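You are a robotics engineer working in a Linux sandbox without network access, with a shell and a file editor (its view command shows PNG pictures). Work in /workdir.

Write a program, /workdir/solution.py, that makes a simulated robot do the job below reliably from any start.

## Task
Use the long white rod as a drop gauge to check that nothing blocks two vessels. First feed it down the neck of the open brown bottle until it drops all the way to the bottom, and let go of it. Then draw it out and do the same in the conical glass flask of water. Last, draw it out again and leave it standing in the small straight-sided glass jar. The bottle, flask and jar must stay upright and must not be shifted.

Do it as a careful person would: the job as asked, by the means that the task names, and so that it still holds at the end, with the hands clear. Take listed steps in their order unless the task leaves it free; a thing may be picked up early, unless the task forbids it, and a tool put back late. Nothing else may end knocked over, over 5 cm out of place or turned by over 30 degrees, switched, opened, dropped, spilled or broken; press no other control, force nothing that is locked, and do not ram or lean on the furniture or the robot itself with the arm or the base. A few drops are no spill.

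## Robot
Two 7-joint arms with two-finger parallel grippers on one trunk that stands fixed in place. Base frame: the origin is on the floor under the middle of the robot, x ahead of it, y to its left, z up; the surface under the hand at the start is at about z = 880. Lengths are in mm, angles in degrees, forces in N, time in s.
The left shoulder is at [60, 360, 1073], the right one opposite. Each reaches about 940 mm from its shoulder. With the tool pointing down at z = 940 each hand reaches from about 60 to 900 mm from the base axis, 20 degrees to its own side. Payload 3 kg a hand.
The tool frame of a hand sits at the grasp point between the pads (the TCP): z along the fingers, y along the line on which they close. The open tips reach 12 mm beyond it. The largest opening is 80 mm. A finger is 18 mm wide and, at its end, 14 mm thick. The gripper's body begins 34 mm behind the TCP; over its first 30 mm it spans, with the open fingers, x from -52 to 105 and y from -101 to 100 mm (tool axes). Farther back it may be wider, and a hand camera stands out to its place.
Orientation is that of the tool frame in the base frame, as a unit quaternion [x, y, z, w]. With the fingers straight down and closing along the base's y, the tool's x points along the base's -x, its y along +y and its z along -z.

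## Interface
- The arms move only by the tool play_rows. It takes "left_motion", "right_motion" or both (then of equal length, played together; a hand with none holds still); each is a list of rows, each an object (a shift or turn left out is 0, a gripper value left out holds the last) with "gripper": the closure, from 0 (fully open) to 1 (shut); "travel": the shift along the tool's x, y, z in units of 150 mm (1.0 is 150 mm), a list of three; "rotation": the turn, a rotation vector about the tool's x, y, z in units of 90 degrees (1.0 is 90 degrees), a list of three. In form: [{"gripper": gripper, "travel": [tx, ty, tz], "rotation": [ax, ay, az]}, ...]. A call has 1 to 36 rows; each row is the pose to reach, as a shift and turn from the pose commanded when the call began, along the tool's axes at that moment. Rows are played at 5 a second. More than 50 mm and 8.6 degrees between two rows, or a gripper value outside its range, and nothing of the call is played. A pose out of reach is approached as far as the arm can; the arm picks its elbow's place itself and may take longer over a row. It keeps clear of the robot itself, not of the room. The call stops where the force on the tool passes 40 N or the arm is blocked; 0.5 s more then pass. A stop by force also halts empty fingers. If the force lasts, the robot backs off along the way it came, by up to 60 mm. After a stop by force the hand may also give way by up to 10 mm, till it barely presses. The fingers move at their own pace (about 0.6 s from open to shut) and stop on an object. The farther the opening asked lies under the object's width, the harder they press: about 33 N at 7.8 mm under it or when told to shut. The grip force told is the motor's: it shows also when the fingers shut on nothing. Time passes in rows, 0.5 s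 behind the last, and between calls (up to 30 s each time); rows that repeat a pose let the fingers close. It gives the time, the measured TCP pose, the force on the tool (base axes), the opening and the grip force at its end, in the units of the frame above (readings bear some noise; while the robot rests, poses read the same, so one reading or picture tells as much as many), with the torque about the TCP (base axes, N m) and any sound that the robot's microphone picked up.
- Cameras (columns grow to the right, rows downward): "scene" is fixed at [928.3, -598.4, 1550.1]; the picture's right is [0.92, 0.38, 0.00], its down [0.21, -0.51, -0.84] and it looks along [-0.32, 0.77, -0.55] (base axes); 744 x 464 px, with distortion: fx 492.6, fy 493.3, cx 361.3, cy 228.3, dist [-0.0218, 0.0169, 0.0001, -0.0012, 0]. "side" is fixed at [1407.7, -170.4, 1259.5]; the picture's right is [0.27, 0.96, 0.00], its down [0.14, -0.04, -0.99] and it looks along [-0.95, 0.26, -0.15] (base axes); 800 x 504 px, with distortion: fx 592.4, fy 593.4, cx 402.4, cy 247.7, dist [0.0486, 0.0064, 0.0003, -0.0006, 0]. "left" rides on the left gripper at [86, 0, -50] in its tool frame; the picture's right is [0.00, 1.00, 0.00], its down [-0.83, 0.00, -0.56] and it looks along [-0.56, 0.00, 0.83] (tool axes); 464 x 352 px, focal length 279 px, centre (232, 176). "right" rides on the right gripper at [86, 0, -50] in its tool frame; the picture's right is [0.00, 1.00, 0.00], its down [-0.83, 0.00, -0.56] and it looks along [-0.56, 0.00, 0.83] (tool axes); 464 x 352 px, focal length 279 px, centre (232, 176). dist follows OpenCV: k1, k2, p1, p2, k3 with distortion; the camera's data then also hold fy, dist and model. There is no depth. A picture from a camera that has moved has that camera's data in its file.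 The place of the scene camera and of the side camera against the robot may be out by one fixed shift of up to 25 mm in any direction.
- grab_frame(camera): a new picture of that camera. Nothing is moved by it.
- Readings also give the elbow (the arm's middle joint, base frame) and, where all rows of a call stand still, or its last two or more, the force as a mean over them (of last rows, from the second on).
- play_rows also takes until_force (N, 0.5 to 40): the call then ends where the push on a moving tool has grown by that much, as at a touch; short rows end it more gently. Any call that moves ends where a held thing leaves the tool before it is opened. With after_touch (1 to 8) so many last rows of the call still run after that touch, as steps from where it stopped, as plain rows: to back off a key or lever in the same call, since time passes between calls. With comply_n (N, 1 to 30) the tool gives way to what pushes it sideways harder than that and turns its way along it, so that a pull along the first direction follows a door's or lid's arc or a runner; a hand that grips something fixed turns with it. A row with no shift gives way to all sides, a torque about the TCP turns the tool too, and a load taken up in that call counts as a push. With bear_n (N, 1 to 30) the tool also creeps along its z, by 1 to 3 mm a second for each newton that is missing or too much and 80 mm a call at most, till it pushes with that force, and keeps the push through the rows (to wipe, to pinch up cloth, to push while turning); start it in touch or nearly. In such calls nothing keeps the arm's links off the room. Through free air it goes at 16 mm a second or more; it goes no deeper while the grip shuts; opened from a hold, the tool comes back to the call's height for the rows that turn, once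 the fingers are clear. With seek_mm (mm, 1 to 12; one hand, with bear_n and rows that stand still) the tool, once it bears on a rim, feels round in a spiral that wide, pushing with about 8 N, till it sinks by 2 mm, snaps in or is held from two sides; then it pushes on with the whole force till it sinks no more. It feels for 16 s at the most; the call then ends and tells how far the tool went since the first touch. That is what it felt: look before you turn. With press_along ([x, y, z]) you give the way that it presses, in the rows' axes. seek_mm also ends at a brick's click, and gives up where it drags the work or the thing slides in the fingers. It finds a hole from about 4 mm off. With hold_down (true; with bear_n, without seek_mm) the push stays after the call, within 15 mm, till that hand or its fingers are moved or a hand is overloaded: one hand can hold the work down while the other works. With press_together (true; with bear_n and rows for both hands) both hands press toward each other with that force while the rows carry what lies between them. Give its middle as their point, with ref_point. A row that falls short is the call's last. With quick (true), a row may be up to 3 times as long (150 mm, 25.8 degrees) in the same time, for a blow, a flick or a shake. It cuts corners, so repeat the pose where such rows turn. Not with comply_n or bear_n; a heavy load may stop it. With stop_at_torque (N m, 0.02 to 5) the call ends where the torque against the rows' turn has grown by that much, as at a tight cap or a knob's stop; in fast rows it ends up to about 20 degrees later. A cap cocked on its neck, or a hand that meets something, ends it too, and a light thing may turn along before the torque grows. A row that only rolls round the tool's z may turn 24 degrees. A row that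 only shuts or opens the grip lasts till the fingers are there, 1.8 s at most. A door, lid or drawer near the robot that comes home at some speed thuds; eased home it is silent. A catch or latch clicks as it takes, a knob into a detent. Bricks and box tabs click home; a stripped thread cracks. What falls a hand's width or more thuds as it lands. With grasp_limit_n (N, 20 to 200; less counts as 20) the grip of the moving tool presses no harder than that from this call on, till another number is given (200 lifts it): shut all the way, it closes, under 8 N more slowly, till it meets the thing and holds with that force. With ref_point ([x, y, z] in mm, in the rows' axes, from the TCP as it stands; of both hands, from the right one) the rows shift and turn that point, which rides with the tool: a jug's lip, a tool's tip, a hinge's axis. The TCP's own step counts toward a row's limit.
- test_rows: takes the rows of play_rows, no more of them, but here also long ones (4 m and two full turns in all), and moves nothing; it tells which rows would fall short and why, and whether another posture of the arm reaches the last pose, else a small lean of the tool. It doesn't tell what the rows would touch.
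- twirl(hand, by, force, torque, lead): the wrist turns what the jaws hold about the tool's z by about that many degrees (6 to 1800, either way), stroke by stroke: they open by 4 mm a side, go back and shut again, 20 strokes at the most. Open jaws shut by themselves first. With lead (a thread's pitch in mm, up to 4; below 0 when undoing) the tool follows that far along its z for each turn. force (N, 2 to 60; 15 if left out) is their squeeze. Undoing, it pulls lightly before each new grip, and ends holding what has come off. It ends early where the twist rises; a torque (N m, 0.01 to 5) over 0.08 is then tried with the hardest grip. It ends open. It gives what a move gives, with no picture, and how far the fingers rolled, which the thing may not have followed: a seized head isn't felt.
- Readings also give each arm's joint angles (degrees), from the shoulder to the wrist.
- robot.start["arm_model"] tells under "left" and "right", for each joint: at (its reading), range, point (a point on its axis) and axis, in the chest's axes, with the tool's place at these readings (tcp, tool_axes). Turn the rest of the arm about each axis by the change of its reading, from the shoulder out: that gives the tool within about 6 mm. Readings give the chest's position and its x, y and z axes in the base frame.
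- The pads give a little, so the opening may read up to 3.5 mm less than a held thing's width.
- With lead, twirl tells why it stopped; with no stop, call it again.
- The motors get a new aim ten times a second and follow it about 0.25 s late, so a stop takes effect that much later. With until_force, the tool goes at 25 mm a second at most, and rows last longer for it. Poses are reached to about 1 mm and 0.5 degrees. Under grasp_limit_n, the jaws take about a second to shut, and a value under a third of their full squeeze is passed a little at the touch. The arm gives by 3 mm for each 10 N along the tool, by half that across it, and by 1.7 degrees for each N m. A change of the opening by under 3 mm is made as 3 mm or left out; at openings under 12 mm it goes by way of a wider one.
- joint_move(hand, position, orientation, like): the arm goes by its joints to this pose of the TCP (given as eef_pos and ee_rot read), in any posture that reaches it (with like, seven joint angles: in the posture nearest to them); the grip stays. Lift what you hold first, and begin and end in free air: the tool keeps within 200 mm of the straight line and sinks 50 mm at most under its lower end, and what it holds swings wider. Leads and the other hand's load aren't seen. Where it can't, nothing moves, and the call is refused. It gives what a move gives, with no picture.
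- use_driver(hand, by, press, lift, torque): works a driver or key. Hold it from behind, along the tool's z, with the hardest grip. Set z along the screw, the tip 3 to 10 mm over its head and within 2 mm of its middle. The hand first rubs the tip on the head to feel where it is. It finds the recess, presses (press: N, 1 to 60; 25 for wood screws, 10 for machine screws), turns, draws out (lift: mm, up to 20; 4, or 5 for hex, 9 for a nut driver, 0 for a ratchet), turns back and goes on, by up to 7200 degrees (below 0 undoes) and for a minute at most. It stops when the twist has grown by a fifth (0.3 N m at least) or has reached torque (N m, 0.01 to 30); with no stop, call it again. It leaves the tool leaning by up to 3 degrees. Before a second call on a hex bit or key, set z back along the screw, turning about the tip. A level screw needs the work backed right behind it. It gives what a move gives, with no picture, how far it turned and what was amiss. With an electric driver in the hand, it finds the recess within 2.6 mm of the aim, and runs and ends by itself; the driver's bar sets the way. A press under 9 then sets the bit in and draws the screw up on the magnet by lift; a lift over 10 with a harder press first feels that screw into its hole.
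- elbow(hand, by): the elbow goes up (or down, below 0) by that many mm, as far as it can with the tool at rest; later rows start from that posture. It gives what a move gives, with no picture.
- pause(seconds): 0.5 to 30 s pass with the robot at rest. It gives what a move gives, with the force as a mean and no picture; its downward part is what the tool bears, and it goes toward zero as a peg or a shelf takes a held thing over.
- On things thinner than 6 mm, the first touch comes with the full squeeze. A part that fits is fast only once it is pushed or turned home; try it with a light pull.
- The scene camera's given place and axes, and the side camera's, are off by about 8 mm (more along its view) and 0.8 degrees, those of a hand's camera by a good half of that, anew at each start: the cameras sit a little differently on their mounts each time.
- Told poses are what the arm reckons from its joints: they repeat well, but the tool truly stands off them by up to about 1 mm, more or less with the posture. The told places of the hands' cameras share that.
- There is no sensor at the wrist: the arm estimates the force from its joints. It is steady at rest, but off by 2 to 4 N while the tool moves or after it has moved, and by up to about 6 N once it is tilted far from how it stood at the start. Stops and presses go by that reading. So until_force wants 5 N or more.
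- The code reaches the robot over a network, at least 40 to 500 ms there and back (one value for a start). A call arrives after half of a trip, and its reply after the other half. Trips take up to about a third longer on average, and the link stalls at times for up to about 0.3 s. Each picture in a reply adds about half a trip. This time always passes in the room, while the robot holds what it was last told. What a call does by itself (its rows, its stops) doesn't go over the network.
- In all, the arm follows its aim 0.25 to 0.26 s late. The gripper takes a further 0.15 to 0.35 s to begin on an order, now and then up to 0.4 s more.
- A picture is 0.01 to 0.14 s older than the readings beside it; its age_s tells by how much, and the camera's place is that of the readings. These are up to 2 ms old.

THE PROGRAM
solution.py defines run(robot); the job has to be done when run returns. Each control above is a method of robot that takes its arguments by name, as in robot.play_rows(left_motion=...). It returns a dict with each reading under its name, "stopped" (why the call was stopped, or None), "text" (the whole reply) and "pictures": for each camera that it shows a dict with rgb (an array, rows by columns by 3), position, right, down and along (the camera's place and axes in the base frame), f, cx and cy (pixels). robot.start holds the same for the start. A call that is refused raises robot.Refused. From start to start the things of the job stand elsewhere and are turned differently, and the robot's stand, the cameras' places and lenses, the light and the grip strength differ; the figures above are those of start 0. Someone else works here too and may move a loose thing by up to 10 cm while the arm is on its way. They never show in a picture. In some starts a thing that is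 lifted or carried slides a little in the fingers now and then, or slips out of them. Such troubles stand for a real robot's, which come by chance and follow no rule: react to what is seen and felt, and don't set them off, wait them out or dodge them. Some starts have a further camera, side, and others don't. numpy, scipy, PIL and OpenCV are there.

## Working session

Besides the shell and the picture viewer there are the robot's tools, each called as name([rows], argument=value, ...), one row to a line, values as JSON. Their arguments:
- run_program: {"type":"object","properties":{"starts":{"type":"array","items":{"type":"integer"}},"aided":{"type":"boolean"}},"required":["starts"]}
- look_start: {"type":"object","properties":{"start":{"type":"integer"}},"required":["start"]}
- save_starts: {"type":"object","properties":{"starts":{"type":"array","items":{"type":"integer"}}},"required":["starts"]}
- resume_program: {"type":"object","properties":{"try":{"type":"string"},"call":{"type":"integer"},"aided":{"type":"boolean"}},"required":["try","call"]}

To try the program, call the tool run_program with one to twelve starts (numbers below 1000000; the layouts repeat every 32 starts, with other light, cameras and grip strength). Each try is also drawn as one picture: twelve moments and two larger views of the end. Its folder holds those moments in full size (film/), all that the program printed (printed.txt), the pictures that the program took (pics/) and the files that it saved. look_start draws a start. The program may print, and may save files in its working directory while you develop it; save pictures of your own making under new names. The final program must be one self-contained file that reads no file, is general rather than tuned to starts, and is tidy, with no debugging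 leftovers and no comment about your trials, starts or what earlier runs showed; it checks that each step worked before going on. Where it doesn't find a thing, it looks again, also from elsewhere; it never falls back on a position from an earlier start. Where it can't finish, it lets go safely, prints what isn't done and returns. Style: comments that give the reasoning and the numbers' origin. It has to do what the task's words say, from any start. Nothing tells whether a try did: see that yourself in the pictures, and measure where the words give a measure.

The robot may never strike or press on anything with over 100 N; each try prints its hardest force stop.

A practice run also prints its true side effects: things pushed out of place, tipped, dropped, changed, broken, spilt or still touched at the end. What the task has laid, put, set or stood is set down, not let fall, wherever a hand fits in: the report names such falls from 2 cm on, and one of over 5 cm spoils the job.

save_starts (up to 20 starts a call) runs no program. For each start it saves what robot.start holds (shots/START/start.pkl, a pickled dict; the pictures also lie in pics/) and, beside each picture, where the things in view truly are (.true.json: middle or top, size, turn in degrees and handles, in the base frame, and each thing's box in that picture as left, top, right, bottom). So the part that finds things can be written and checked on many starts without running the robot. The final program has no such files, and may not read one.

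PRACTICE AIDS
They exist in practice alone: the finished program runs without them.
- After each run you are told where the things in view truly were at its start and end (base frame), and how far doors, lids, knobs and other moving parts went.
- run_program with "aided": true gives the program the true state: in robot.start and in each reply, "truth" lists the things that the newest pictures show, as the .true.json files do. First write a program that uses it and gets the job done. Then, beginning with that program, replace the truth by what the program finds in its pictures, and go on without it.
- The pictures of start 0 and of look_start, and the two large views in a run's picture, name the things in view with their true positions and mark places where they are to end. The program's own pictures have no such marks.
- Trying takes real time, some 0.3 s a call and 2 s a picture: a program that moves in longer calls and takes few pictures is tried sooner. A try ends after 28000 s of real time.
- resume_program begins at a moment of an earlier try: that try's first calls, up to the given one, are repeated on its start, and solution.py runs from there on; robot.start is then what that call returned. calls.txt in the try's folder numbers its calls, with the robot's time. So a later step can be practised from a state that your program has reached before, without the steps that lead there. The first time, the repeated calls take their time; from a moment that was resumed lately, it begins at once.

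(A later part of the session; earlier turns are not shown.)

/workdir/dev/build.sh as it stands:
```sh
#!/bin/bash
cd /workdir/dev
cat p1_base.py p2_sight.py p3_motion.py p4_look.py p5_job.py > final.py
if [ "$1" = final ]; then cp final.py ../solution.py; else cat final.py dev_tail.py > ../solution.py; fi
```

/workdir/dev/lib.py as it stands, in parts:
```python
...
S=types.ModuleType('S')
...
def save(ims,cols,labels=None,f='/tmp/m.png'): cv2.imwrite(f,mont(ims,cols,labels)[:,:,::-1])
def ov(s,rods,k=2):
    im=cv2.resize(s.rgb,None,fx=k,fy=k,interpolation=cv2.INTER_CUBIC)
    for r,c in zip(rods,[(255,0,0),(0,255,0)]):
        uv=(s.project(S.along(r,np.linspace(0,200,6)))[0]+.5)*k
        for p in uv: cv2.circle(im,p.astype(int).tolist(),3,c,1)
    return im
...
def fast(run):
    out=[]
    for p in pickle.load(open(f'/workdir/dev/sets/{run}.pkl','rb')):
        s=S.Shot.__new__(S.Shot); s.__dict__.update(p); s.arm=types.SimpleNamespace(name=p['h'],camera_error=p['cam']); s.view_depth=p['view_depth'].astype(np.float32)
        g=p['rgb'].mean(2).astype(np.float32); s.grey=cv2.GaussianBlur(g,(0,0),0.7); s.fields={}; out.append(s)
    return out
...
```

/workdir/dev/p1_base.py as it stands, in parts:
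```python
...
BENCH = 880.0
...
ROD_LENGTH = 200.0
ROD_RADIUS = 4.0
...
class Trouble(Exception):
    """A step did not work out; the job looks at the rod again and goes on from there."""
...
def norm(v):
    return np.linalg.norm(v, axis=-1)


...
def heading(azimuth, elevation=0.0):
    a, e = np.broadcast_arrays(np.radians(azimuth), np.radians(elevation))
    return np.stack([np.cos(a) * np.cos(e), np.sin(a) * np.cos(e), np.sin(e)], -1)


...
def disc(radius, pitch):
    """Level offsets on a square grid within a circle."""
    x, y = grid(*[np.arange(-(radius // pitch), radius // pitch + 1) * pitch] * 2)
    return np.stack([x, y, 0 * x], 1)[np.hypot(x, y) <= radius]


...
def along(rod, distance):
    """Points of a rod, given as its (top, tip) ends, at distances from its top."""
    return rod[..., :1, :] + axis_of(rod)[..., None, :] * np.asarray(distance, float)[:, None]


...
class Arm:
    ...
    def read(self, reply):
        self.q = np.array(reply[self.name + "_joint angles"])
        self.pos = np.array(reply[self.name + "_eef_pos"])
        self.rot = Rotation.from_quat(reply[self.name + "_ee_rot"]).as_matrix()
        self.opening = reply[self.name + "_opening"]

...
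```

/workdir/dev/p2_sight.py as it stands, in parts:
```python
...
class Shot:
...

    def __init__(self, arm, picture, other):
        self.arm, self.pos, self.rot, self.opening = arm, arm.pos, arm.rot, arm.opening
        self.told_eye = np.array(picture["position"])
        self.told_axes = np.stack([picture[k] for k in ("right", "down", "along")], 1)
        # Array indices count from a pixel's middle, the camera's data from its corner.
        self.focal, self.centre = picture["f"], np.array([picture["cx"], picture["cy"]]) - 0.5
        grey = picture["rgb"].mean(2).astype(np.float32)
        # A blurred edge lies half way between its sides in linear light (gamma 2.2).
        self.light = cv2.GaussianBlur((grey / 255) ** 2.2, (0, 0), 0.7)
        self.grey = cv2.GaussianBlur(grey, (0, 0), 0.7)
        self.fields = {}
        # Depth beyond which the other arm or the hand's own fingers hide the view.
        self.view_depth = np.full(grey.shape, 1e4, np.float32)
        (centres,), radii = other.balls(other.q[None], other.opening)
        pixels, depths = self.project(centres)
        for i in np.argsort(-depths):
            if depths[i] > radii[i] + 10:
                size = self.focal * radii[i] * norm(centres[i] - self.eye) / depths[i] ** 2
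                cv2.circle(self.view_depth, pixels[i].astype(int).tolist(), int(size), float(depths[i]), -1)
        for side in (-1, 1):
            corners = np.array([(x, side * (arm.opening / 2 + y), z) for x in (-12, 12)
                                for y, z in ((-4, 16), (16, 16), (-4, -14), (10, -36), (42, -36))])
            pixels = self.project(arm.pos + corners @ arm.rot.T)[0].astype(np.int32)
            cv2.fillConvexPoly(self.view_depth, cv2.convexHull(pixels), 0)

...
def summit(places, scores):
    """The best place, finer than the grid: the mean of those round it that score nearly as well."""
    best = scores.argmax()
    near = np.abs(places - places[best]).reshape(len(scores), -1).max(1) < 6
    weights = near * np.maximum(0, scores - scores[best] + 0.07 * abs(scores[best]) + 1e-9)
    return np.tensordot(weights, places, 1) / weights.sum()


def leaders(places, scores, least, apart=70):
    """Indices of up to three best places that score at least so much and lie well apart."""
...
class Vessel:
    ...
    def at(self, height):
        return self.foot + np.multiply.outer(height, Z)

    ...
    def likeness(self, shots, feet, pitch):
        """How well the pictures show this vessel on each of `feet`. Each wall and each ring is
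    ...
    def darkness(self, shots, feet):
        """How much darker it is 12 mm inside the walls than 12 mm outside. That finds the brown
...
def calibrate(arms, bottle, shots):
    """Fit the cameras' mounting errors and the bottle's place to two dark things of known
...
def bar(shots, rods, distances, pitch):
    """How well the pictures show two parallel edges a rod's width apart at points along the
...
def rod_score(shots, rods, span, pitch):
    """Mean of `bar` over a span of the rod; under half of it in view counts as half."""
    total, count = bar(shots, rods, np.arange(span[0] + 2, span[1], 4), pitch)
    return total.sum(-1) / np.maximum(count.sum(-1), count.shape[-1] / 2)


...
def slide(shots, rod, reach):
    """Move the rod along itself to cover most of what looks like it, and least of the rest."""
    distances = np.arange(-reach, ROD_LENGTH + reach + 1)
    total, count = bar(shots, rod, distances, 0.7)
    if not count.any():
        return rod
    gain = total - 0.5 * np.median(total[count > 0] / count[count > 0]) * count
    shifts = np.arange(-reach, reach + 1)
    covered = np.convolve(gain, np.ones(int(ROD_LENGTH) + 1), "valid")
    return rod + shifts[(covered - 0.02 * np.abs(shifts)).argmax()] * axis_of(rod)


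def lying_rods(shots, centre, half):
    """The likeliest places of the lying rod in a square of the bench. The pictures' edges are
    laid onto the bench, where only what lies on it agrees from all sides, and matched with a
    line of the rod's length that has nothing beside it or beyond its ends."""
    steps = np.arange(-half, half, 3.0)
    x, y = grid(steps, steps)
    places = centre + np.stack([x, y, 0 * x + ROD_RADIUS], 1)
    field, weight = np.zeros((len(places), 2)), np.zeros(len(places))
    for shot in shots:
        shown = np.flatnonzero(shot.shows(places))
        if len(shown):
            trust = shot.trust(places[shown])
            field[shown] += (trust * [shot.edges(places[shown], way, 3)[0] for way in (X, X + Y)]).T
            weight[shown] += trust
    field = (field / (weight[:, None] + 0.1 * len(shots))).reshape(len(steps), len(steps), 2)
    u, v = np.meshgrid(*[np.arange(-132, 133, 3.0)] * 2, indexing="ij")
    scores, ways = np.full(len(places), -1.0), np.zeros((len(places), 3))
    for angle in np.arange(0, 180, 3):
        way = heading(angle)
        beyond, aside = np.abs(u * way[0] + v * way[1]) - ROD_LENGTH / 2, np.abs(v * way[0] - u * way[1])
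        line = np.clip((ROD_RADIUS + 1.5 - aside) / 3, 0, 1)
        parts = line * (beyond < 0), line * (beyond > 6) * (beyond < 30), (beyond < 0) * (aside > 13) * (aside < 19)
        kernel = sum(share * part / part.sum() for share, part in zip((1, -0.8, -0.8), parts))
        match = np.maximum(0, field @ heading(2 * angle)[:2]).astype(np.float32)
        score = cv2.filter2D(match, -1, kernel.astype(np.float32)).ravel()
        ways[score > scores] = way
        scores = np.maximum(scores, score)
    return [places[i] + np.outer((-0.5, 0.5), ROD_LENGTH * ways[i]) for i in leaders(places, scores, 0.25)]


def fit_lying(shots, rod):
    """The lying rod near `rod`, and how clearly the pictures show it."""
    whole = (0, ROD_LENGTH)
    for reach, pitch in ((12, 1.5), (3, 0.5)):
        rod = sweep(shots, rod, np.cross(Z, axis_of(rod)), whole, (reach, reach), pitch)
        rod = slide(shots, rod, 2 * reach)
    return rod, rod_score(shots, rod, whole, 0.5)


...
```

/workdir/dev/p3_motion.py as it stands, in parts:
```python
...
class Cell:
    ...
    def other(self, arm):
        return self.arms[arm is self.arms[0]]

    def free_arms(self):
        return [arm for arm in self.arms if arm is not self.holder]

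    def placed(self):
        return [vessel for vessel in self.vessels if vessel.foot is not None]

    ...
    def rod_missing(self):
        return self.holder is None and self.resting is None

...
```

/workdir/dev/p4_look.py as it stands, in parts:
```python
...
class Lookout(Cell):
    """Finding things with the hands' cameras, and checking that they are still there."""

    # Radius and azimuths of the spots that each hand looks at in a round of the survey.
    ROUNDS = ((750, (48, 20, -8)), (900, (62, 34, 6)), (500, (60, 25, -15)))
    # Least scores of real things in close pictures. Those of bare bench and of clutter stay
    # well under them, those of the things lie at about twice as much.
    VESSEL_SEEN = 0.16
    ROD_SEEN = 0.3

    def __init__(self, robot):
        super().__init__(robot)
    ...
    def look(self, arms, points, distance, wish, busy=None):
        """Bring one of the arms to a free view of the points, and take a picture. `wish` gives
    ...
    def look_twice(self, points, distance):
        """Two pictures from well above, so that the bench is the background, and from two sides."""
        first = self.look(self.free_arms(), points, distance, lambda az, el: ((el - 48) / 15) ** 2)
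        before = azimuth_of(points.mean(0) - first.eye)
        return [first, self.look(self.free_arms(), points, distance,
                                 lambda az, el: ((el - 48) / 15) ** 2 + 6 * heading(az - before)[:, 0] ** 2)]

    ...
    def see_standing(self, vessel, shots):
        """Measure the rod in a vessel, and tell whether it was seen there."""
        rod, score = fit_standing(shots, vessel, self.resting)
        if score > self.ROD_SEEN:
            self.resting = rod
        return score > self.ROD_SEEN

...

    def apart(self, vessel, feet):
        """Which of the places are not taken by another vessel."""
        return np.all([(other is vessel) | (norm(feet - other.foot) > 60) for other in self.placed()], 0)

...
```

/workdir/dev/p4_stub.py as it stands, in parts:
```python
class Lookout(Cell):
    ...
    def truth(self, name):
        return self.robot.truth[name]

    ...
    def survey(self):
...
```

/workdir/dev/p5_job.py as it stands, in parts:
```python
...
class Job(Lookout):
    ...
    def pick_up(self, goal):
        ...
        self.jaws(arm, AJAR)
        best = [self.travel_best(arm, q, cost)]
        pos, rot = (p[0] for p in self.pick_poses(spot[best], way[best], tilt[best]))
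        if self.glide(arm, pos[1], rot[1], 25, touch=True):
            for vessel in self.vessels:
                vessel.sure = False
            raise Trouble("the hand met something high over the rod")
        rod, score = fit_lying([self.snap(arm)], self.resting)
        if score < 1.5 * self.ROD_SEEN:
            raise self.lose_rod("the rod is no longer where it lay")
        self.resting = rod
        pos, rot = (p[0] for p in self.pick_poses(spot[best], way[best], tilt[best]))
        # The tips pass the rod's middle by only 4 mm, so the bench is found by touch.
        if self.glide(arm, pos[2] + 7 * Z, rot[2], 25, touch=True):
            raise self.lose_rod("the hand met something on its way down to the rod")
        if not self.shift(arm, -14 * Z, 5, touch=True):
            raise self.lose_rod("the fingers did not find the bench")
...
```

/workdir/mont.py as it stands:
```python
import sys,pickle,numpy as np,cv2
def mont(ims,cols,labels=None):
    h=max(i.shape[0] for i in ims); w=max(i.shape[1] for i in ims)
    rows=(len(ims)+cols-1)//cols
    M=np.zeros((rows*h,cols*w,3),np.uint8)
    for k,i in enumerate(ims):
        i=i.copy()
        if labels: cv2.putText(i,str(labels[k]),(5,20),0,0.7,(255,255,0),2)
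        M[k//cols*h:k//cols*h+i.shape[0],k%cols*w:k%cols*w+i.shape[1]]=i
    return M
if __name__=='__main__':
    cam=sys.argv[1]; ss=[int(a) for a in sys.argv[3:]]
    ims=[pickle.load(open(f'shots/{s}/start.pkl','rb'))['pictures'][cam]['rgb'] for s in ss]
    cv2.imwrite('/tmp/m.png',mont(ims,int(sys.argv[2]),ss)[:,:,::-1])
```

View /tmp/m.png

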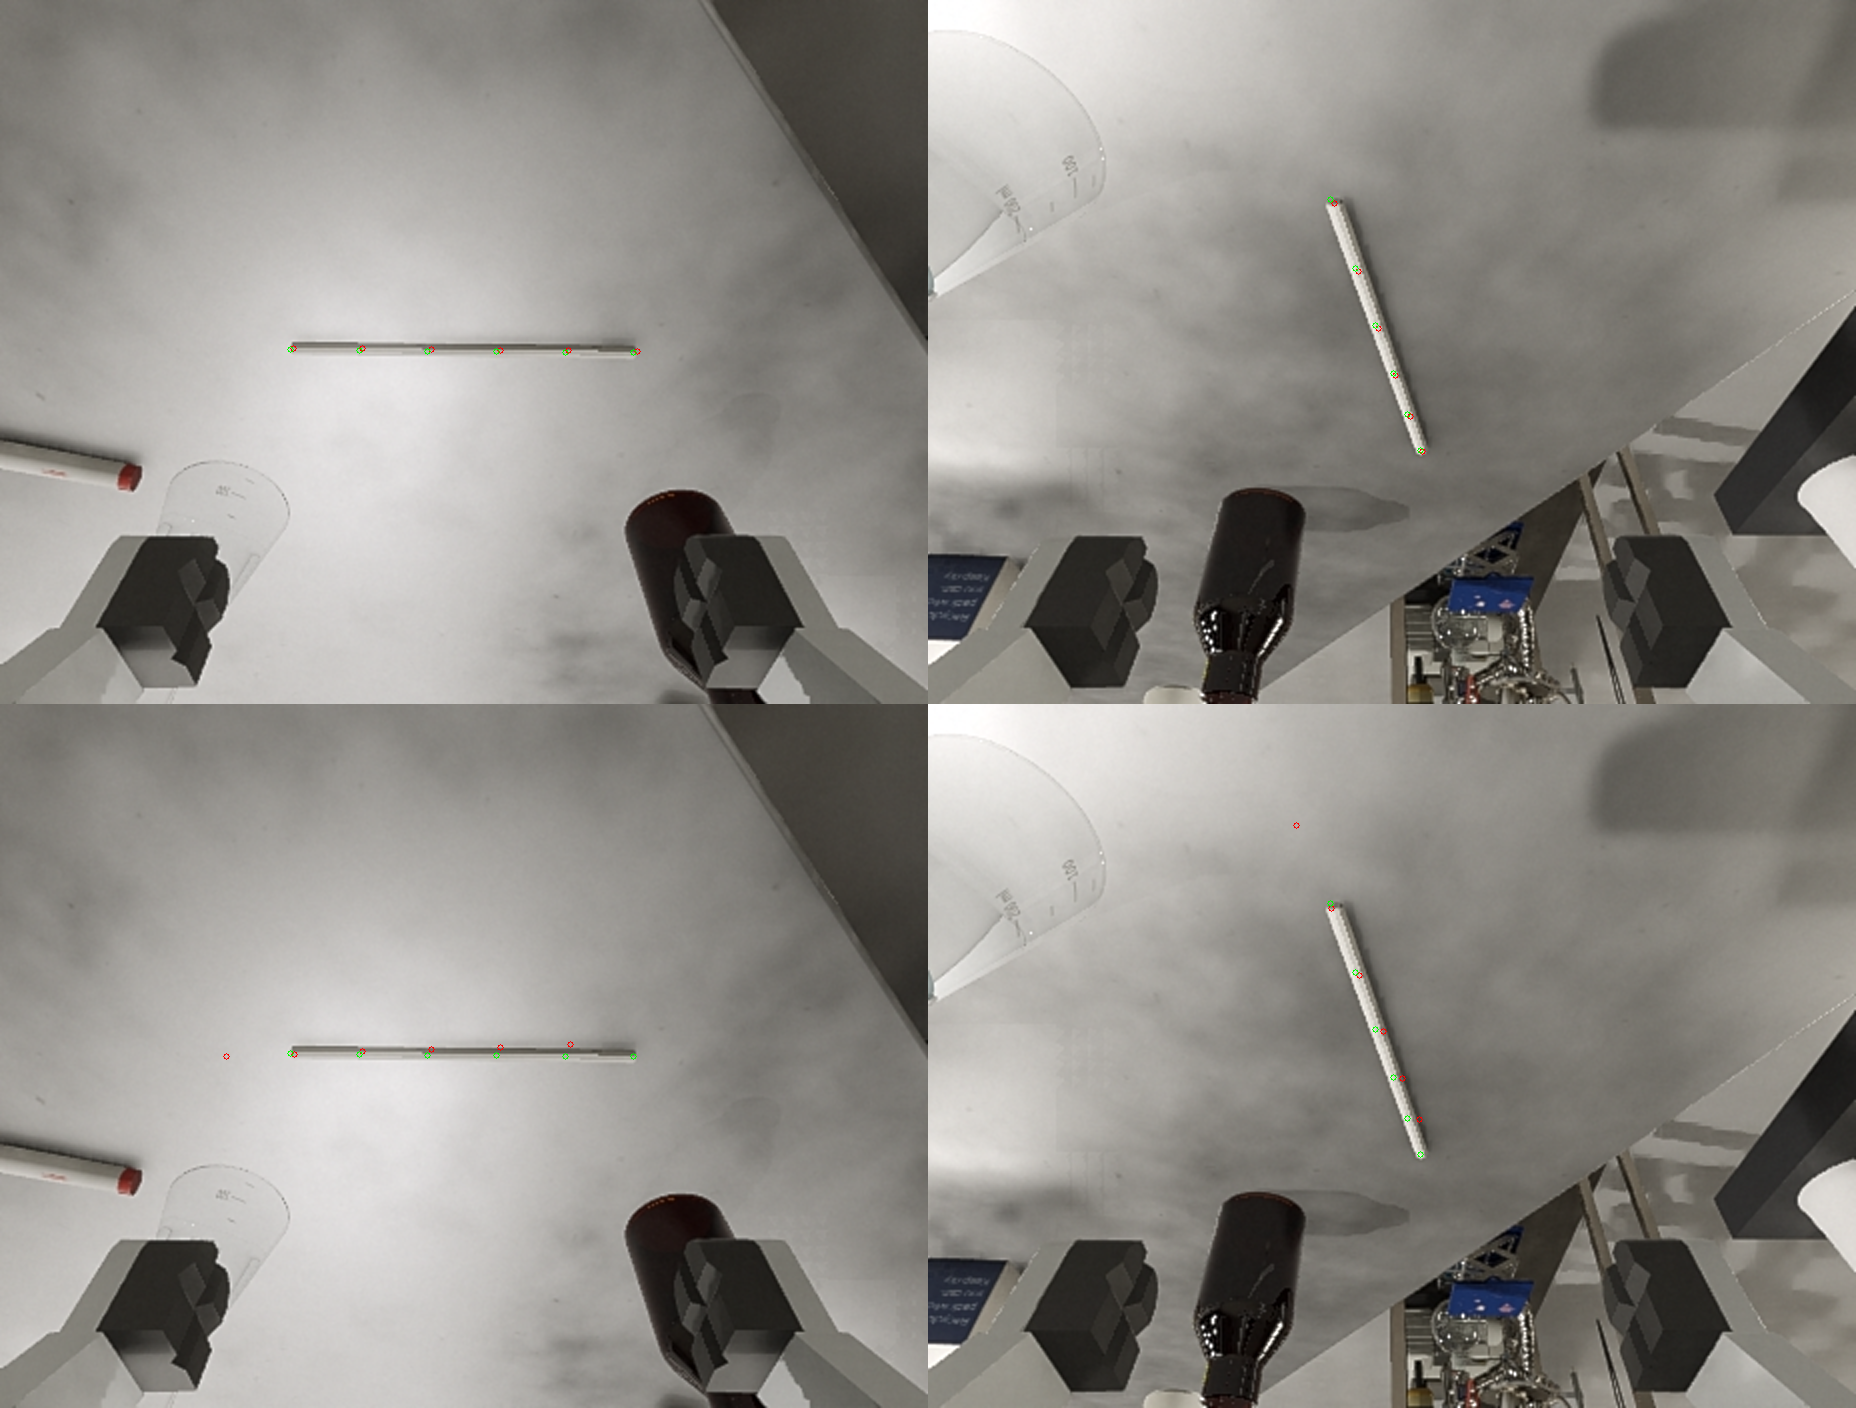

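```bash
cd /workdir/dev && export OMP_NUM_THREADS=1 OPENBLAS_NUM_THREADS=1; cat > a.py <<'E'
from lib import *
ims=[]
for run,n in(('013_start38',56),('013_start38',33),('013_start36',81),('009_start13',34)):
    sh=fast(run); b=[s for s in sh if s.n==n][0]; r,q=S.fit_lying([b],b.state['resting']); t=b.truth['white stirring rod']; T=np.array(t['centre'])+np.outer((100,-100),S.heading(t['yaw']-90)); 
    im=ov(b,[r,T]); im[cv2.resize(b.view_depth,None,fx=2,fy=2)<1]//=2; ims.append(im); print(b.state['resting'].mean(0),r.mean(0),T.mean(0),q)
    tot,c=S.bar([b],b.state['resting'],np.arange(-30,231,10),.7); print(tot,c)
save(ims[:4],2)
E
python a.py
```

```text
[623.19  75.48 884.  ] [619.96  60.03 884.  ] [630.  75. 884.] 0.5822528965407902
[-0.06 -0.45 -0.03 -0.27  0.24 -0.45  0.11  0.21  0.31  0.33  0.4   0.38  0.33  0.36  0.48  0.6   0.62  0.44  0.6   0.56  0.55  0.41  0.    0.18  0.05  0.11  0.14] [1 1 1 1 1 1 1 1 1 1 1 1 1 1 1 1 1 1 1 1 1 1 1 1 1 1 1]
[617.22   6.87 884.  ] [614.3   -3.06 884.  ] [620.   3. 884.] 0.742695653108789
[ 0.    0.    0.    0.    0.    0.    0.    0.    0.    0.   -0.21  0.54  0.45  0.42  0.34 -0.3   0.74  0.74  0.72  0.83  0.76  0.82  0.53 -0.13  0.2   0.08 -0.06] [0 0 0 0 0 0 0 0 0 0 1 1 1 1 1 1 1 1 1 1 1 1 1 1 1 1 1]
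[570.89  55.75 884.  ] [569.65  53.01 884.  ] [570.  53. 884.] 0.8293381623966632
[ 0.    0.    0.    0.    0.    0.    0.    0.    0.    0.    0.76  0.62  0.73  0.79  0.77  0.79 -0.15  0.84  0.8   0.79  0.76  0.72  0.4   0.08  0.07  0.05 -0.01] [0 0 0 0 0 0 0 0 0 0 1 1 1 1 1 1 1 1 1 1 1 1 1 1 1 1 1]
[619.95  53.3  884.  ] [617.57  50.03 884.  ] [620.  53. 884.] 0.8831583922482187
[ 0.    0.    0.    0.    0.    0.    0.    0.    0.    0.    0.83  0.2   0.88  0.89  0.91  0.64  0.55  0.91  0.87  0.82  0.85  0.84  0.65  0.1   0.03  0.07 -0.13] [0 0 0 0 0 0 0 0 0 0 1 1 1 1 1 1 1 1 1 1 1 1 1 1 1 1 1]
```

View /tmp/m.png

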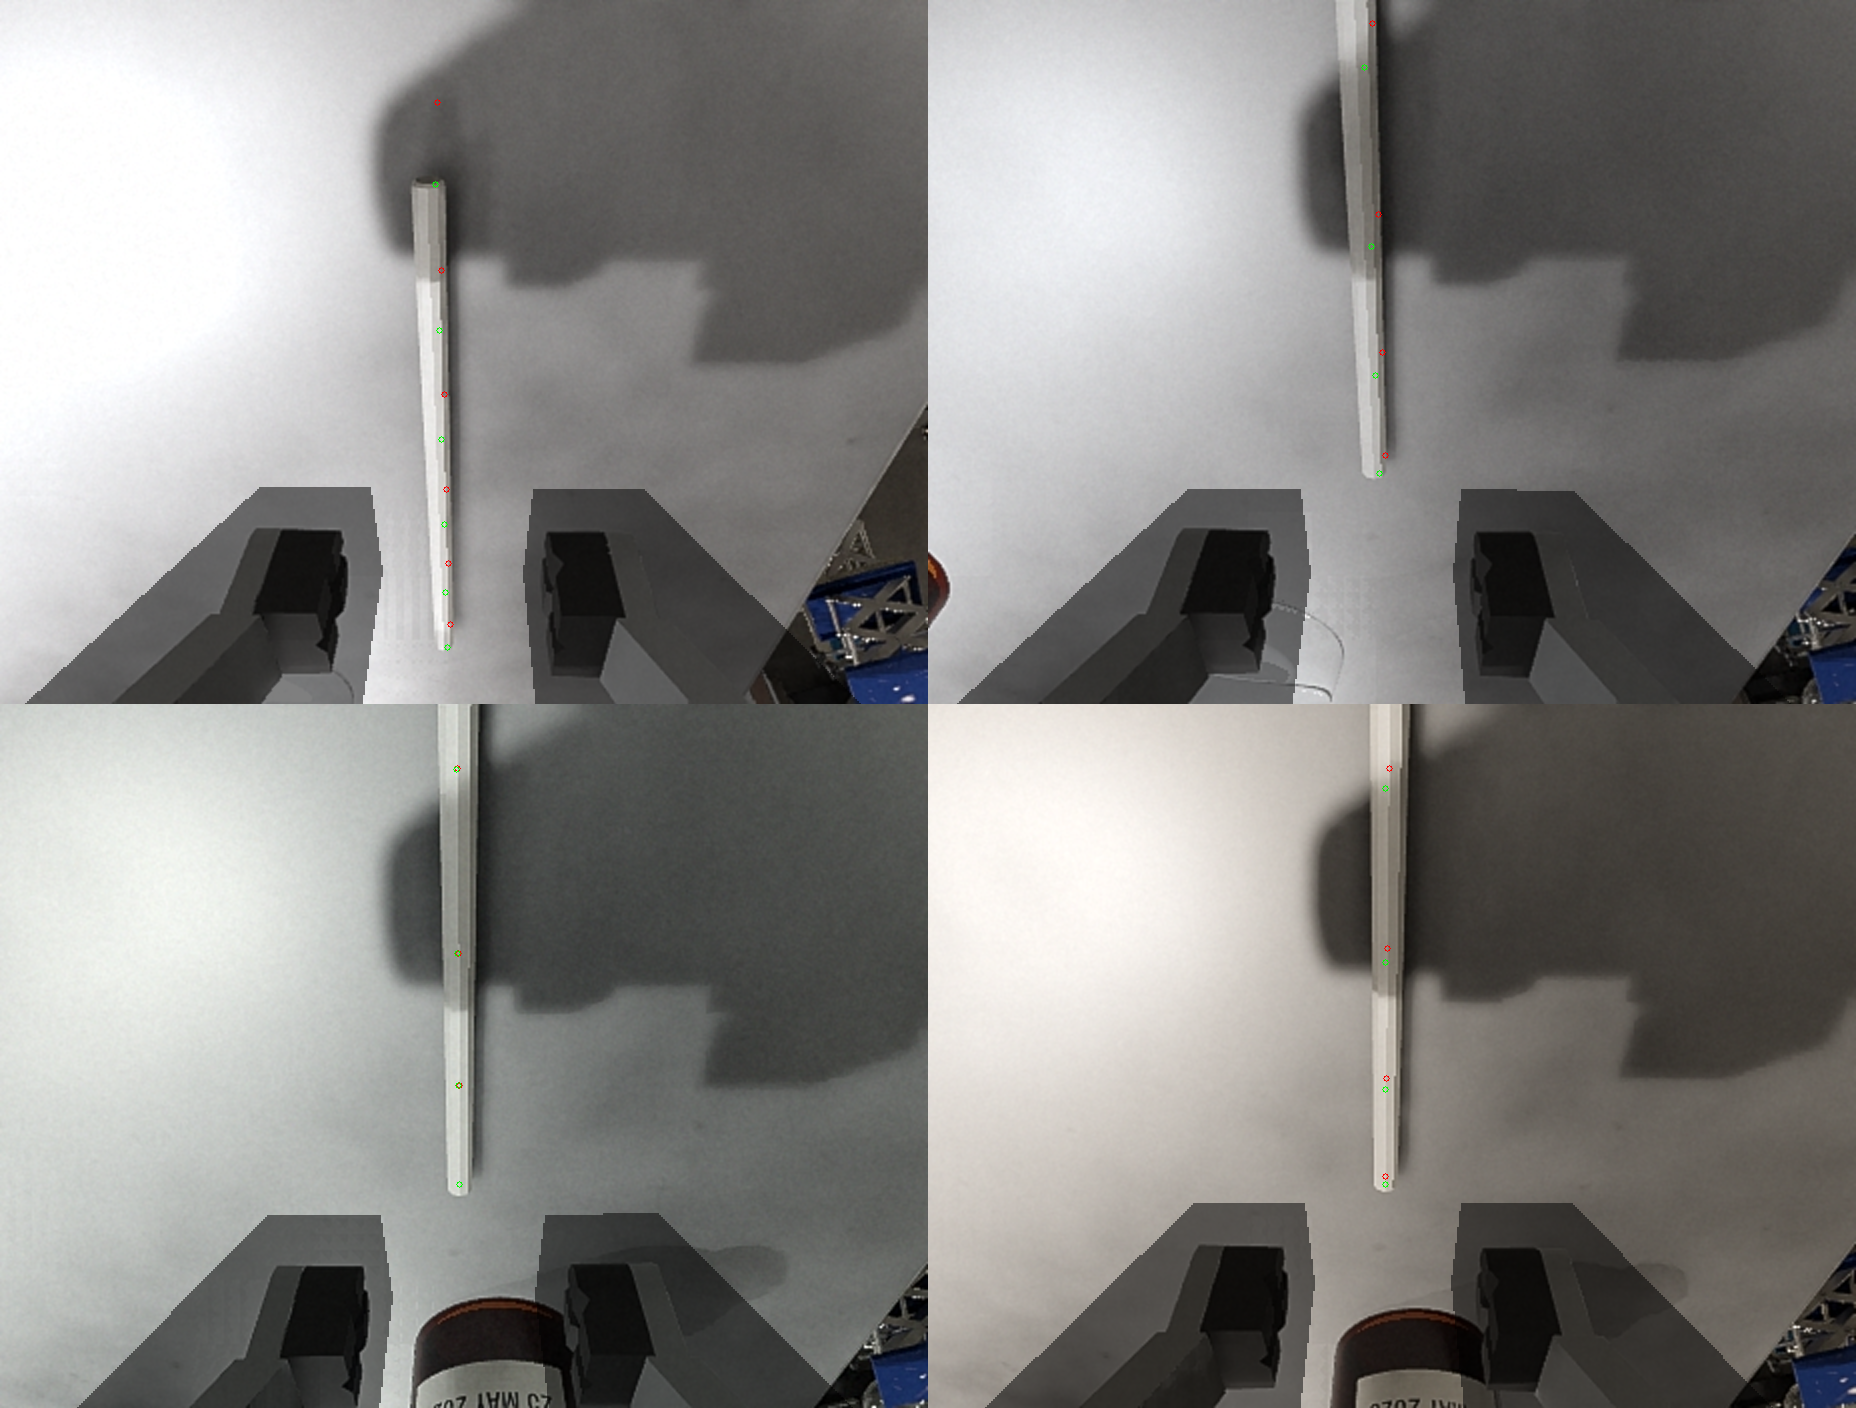

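```bash
cd /workdir/dev && export OMP_NUM_THREADS=1 OPENBLAS_NUM_THREADS=1; python - <<'E'
def sub(f,a,b):
    s=open(f).read(); assert s.count(a)==1,(f,a,s.count(a)); open(f,'w').write(s.replace(a,b))
sub('p2_sight.py','''    """Move the rod along itself to cover most of what looks like it, and least of the rest."""''',
'''    """Move the rod along itself to cover most of what looks like it, and least of the rest. Its
    real end gains 0.4 for each mm; its shadow gains less than the 0.1 that is asked."""''')
sub('p2_sight.py','(covered - 0.02 * np.abs(shifts))','(covered - 0.1 * np.abs(shifts))')
sub('p2_sight.py','''    """The lying rod near `rod`, and how clearly the pictures show it."""''',
'''    """The lying rod near `rod`, and how clearly the worst of the pictures shows it. What runs
    on past its ends counts against it: that is how the bench's edge looks."""''')
sub('p2_sight.py','''    return rod, rod_score(shots, rod, whole, 0.5)
''','''    beyond = max(rod_score(shots, rod, span, 0.5) for span in ((-50, -10), (ROD_LENGTH + 10, ROD_LENGTH + 50)))
    return rod, min(rod_score([shot], rod, whole, 0.5) for shot in shots) - max(beyond, 0)
''')
sub('p2_sight.py','''def lying_rods(shots, centre, half):
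    """The likeliest places of the lying rod in a square of the bench.''','''def lying_rods(shots, centre, half):
    """The likeliest places of the lying rod in a square of the bench.''')
sub('p5_job.py','if score < 1.5 * self.ROD_SEEN:','if score < self.ROD_SEEN:')
s=open('p4_look.py').read()
a=s.index('    # Radius and azimuths of the spots'); b=s.index('    def __init__')
s=s[:a]+'''    # Radius and azimuth of the spots that each hand looks at, in the rounds of the survey.
    ROUNDS = (((750, 48), (750, 20), (750, -8), (480, -5), (480, 40)),
              ((900, 55), (900, 30), (900, 5), (600, 60), (600, 20), (600, -20)))
    # The things of one job stand together, within an arm's length of each other. Beyond that
    # lies the rest of the room, which the hands should keep out of.
    SPREAD = 750.0
    # Least scores of real things in close pictures: about half of what they usually reach.
    VESSEL_SEEN = 0.16
    ROD_SEEN = 0.3

'''+s[b:]
a=s.index('    def apart(self')
s=s[:a]+'''    def among(self, places, vessel=None, least=0):
        """Which places are near enough to the other vessels, and at least so far from them."""
        spans = [norm((places - other.foot)[..., :2]) for other in self.placed() if other is not vessel]
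        return np.all([np.ones(places.shape[:-1], bool)] + [(least <= s) & (s < self.SPREAD) for s in spans], 0)

    def locate(self, vessel):
        """Look closely for a vessel, as far round its place as anyone may have moved it. Returns
        the pictures that settled it; if there are none, its place is unknown."""
        # The best of so many places can reach 0.25 in mere clutter, so a score under that is
        # only believed after searches that brought nothing better.
        least = max(self.VESSEL_SEEN, 0.27 - 0.04 * self.setbacks)
        for _ in range(2):
            shots, guess = self.look_twice(vessel.at(np.array([0, 0.5, 1]) * vessel.height), 320), vessel.foot
            feet = guess + disc(130, 2)
            scores = np.where(self.among(feet, vessel, 60), vessel.likeness(shots, feet, 2), -1)
            feet = np.vstack([feet[i] + disc(5, 0.5) for i in leaders(feet, scores, -1, 12)])
            scores = vessel.likeness(shots, feet, 0.5)
            if scores.max() < self.VESSEL_SEEN:
                break
            vessel.foot = summit(feet, scores)
            if norm(vessel.foot - guess) < 30 and scores.max() > least:
                vessel.sure = True
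                return shots
        vessel.foot, vessel.sure = None, False
        return []

    def find_vessel(self, vessel, shots):
        """Search the survey's pictures for a vessel, and look closely at the likeliest places."""
        pitch = 5 if vessel.clear else 8
        feet = disc(1150, pitch) + BENCH * Z
        feet = feet[(feet[:, 0] > 100) & self.among(feet, vessel, 60)]
        scores, least = (vessel.likeness(shots, feet, pitch), 0.05) if vessel.clear else (vessel.darkness(shots, feet), 0.35)
        for best in leaders(feet, scores, least):
            vessel.foot = feet[best]
            if not self.calibrated:
                calibrate(self.arms, vessel, shots)
            close = self.locate(vessel)
            if close:
                if not self.calibrated:
                    calibrate(self.arms, vessel, shots + close)
                self.calibrated = True
                return

    def find_lying(self, shots, centre, half):
        """Search pictures for the lying rod, and look closely at the likeliest places."""
        for guess in lying_rods(shots, centre, half):
            if self.rod_missing() and self.among(guess.mean(0)):
                close = self.look_twice(along(guess, (0, 100, 200)), 330)
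                for rod in lying_rods(close, guess.mean(0) - ROD_RADIUS * Z, 240)[:1]:
                    rod, score = fit_lying(close, rod)
                    if score > self.ROD_SEEN:
                        self.resting = rod

    def find_standing(self, vessels):
        for vessel in vessels:
            if self.rod_missing():
                close = self.locate(vessel)
                if close:
                    self.see_standing(vessel, close)

    def missing(self):
        return [v.name for v in self.vessels if not v.sure] + ["rod"] * self.rod_missing()

    def find_missing(self):
        """Look for whatever is not known: first where it was, then all over the bench."""
        if self.rod_missing() and self.lost_at is not None:
            self.find_standing([v for v in self.placed() if norm((v.foot - self.lost_at)[:2]) < 80])
        for vessel in self.placed():
            if not vessel.sure:
                self.locate(vessel)
        if self.rod_missing() and self.lost_at is not None:
            centre = self.lost_at * (1, 1, 0) + BENCH * Z
            self.find_lying(self.look_twice(centre + disc(150, 150), 500), centre, 360)
        shots = []
        for spots in self.ROUNDS:
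            if not self.missing():
                return
            for (radius, azimuth), arm in itertools.product(spots, self.free_arms()):
                outward = heading(arm.outward * azimuth)
                if self.among(radius * outward):
                    # Looking outward keeps the hand between the robot and the bench.
                    shots.append(self.look([arm], radius * outward + BENCH * Z + disc(200, 200), 560,
                                           lambda az, el: ((el - 55) / 15) ** 2 + 2 - 2 * heading(az) @ outward))
            # The bottle comes first: the faint glass can only be matched with calibrated cameras.
            for vessel in self.vessels:
                if not vessel.sure and (self.calibrated or not vessel.clear):
                    self.find_vessel(vessel, shots)
            if self.rod_missing() and self.calibrated:
                self.find_lying(shots, 300 * X + BENCH * Z, 950)
                self.find_standing(self.placed() if self.lost_at is not None else [])
        if self.missing():
            raise Trouble("not found: " + ", ".join(self.missing()))
'''
open('p4_look.py','w').write(s)
E
./build.sh; MOVE=1 python fake.py $(seq 100 131) 2>&1 | cut -c1-150
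```

```text
100 ok 28 3 62 0.4 PICK:l90 3.8 2.3 1.0 PASS:r40h234 0.1
101 ok 31 3 64 0.4 PICK:r90 3.6 4.4 1.0 PASS:l40h240 0.5
102 ok 29 3 51 2.7 PICK:r90 3.6 0.7 0.2 PASS:l50h164 0.1
103 ok 28 3 73 0.4 PICK:r-90 2.7 2.4 0.1 PASS:l40h203 0.1
104 ok 25 3 61 0.4 PICK:r90 3.6 4.3 1.3 PASS:l40h253 0.6
105 ok 28 3 49 3.2 PICK:l90 3.5 2.9 0.3 PASS:r60h253 0.1
106 ok 26 2 61 1.5 PICK:l-90 3.0 1.7 0.2 PASS:r60h243 0.1
107 ok 26 2 67 0.4 PICK:r-90 2.6 2.4 0.2 PASS:l40h214 0.1
108 ok 25 2 85 2.6 PICK:r-90 2.9 3.3 0.4 PASS:l50h214 0.1
109 ok 27 3 56 0.4 PICK:r90 3.5 3.2 1.0 PASS:l40h202 0.0
110 ok 29 3 75 3.3 PICK:l-90 2.7 1.0 0.4 PASS:r60h199 0.6
111 ok 28 3 57 0.3 PICK:l90 3.8 3.4 1.7 PASS:r40h257 0.9
112 ok 29 3 76 4.3 PICK:l-90 2.6 5.7 0.2 PASS:r30h224 5.1
113 ok 26 3 68 0.8 PICK:r-90 2.9 1.6 0.4 PASS:l60h247 0.1
114 TROUBLE the right arm finds no clear way finish<lay_down<tbw<travel_best 21 3 83 4.8 PICK:l90 2.8 5.0 0.3 PASS:r30h218
115 ok 29 3 66 0.4 PICK:r90 3.5 3.4 1.0 PASS:l40h240 0.1
116 ok 29 3 54 3.1 PICK:r75 2.8 3.2 0.7 PASS:l40h219 0.2
117 ok 30 3 73 0.3 PICK:r90 3.5 3.4 1.0 PASS:l40h240 0.1
118 ok 26 3 59 0.5 PICK:r-90 2.8 1.0 0.4 PASS:l50h223 0.1
119 ok 28 3 62 0.5 PICK:r90 3.5 3.1 1.2 PASS:l40h219 0.8
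120 ok 26 3 73 0.4 PICK:r-90 2.5 2.6 0.3 PASS:l40h170 0.3
121 ok 28 3 59 2.5 PICK:r90 3.5 3.1 1.3 PASS:l50h219 0.1
122 ok 27 3 63 0.5 PICK:r90 3.5 2.9 1.4 PASS:l40h219 0.1
123 ok 26 3 66 0.4 PICK:r90 3.5 3.1 1.3 PASS:l40h219 0.1
124 ok 31 3 61 0.4 PICK:r90 3.5 3.4 1.0 PASS:l40h240 0.2
125 TROUBLE the right arm finds no clear way finish<lay_down<tbw<travel_best 19 4 95 0.7 PICK:l-90 2.3 2.2 0.2 PASS:r40h204
126 ok 27 3 72 0.3 PICK:r-90 2.6 3.3 0.3 PASS:l40h214 0.1
127 ok 28 3 67 0.3 PICK:l90 3.7 4.2 1.4 PASS:r40h217 1.8
128 ok 24 2 78 0.6 PICK:r-90 2.5 3.2 0.3 PASS:l40h214 0.1
129 ok 25 2 71 0.5 PICK:r-90 2.5 3.2 0.3 PASS:l40h214 0.0
130 ok 30 3 58 0.4 PICK:r-90 2.6 1.8 0.1 PASS:l40h203 0.1
131 ok 28 3 65 0.4 PICK:r90 3.5 3.1 1.3 PASS:l40h219 0.1
```

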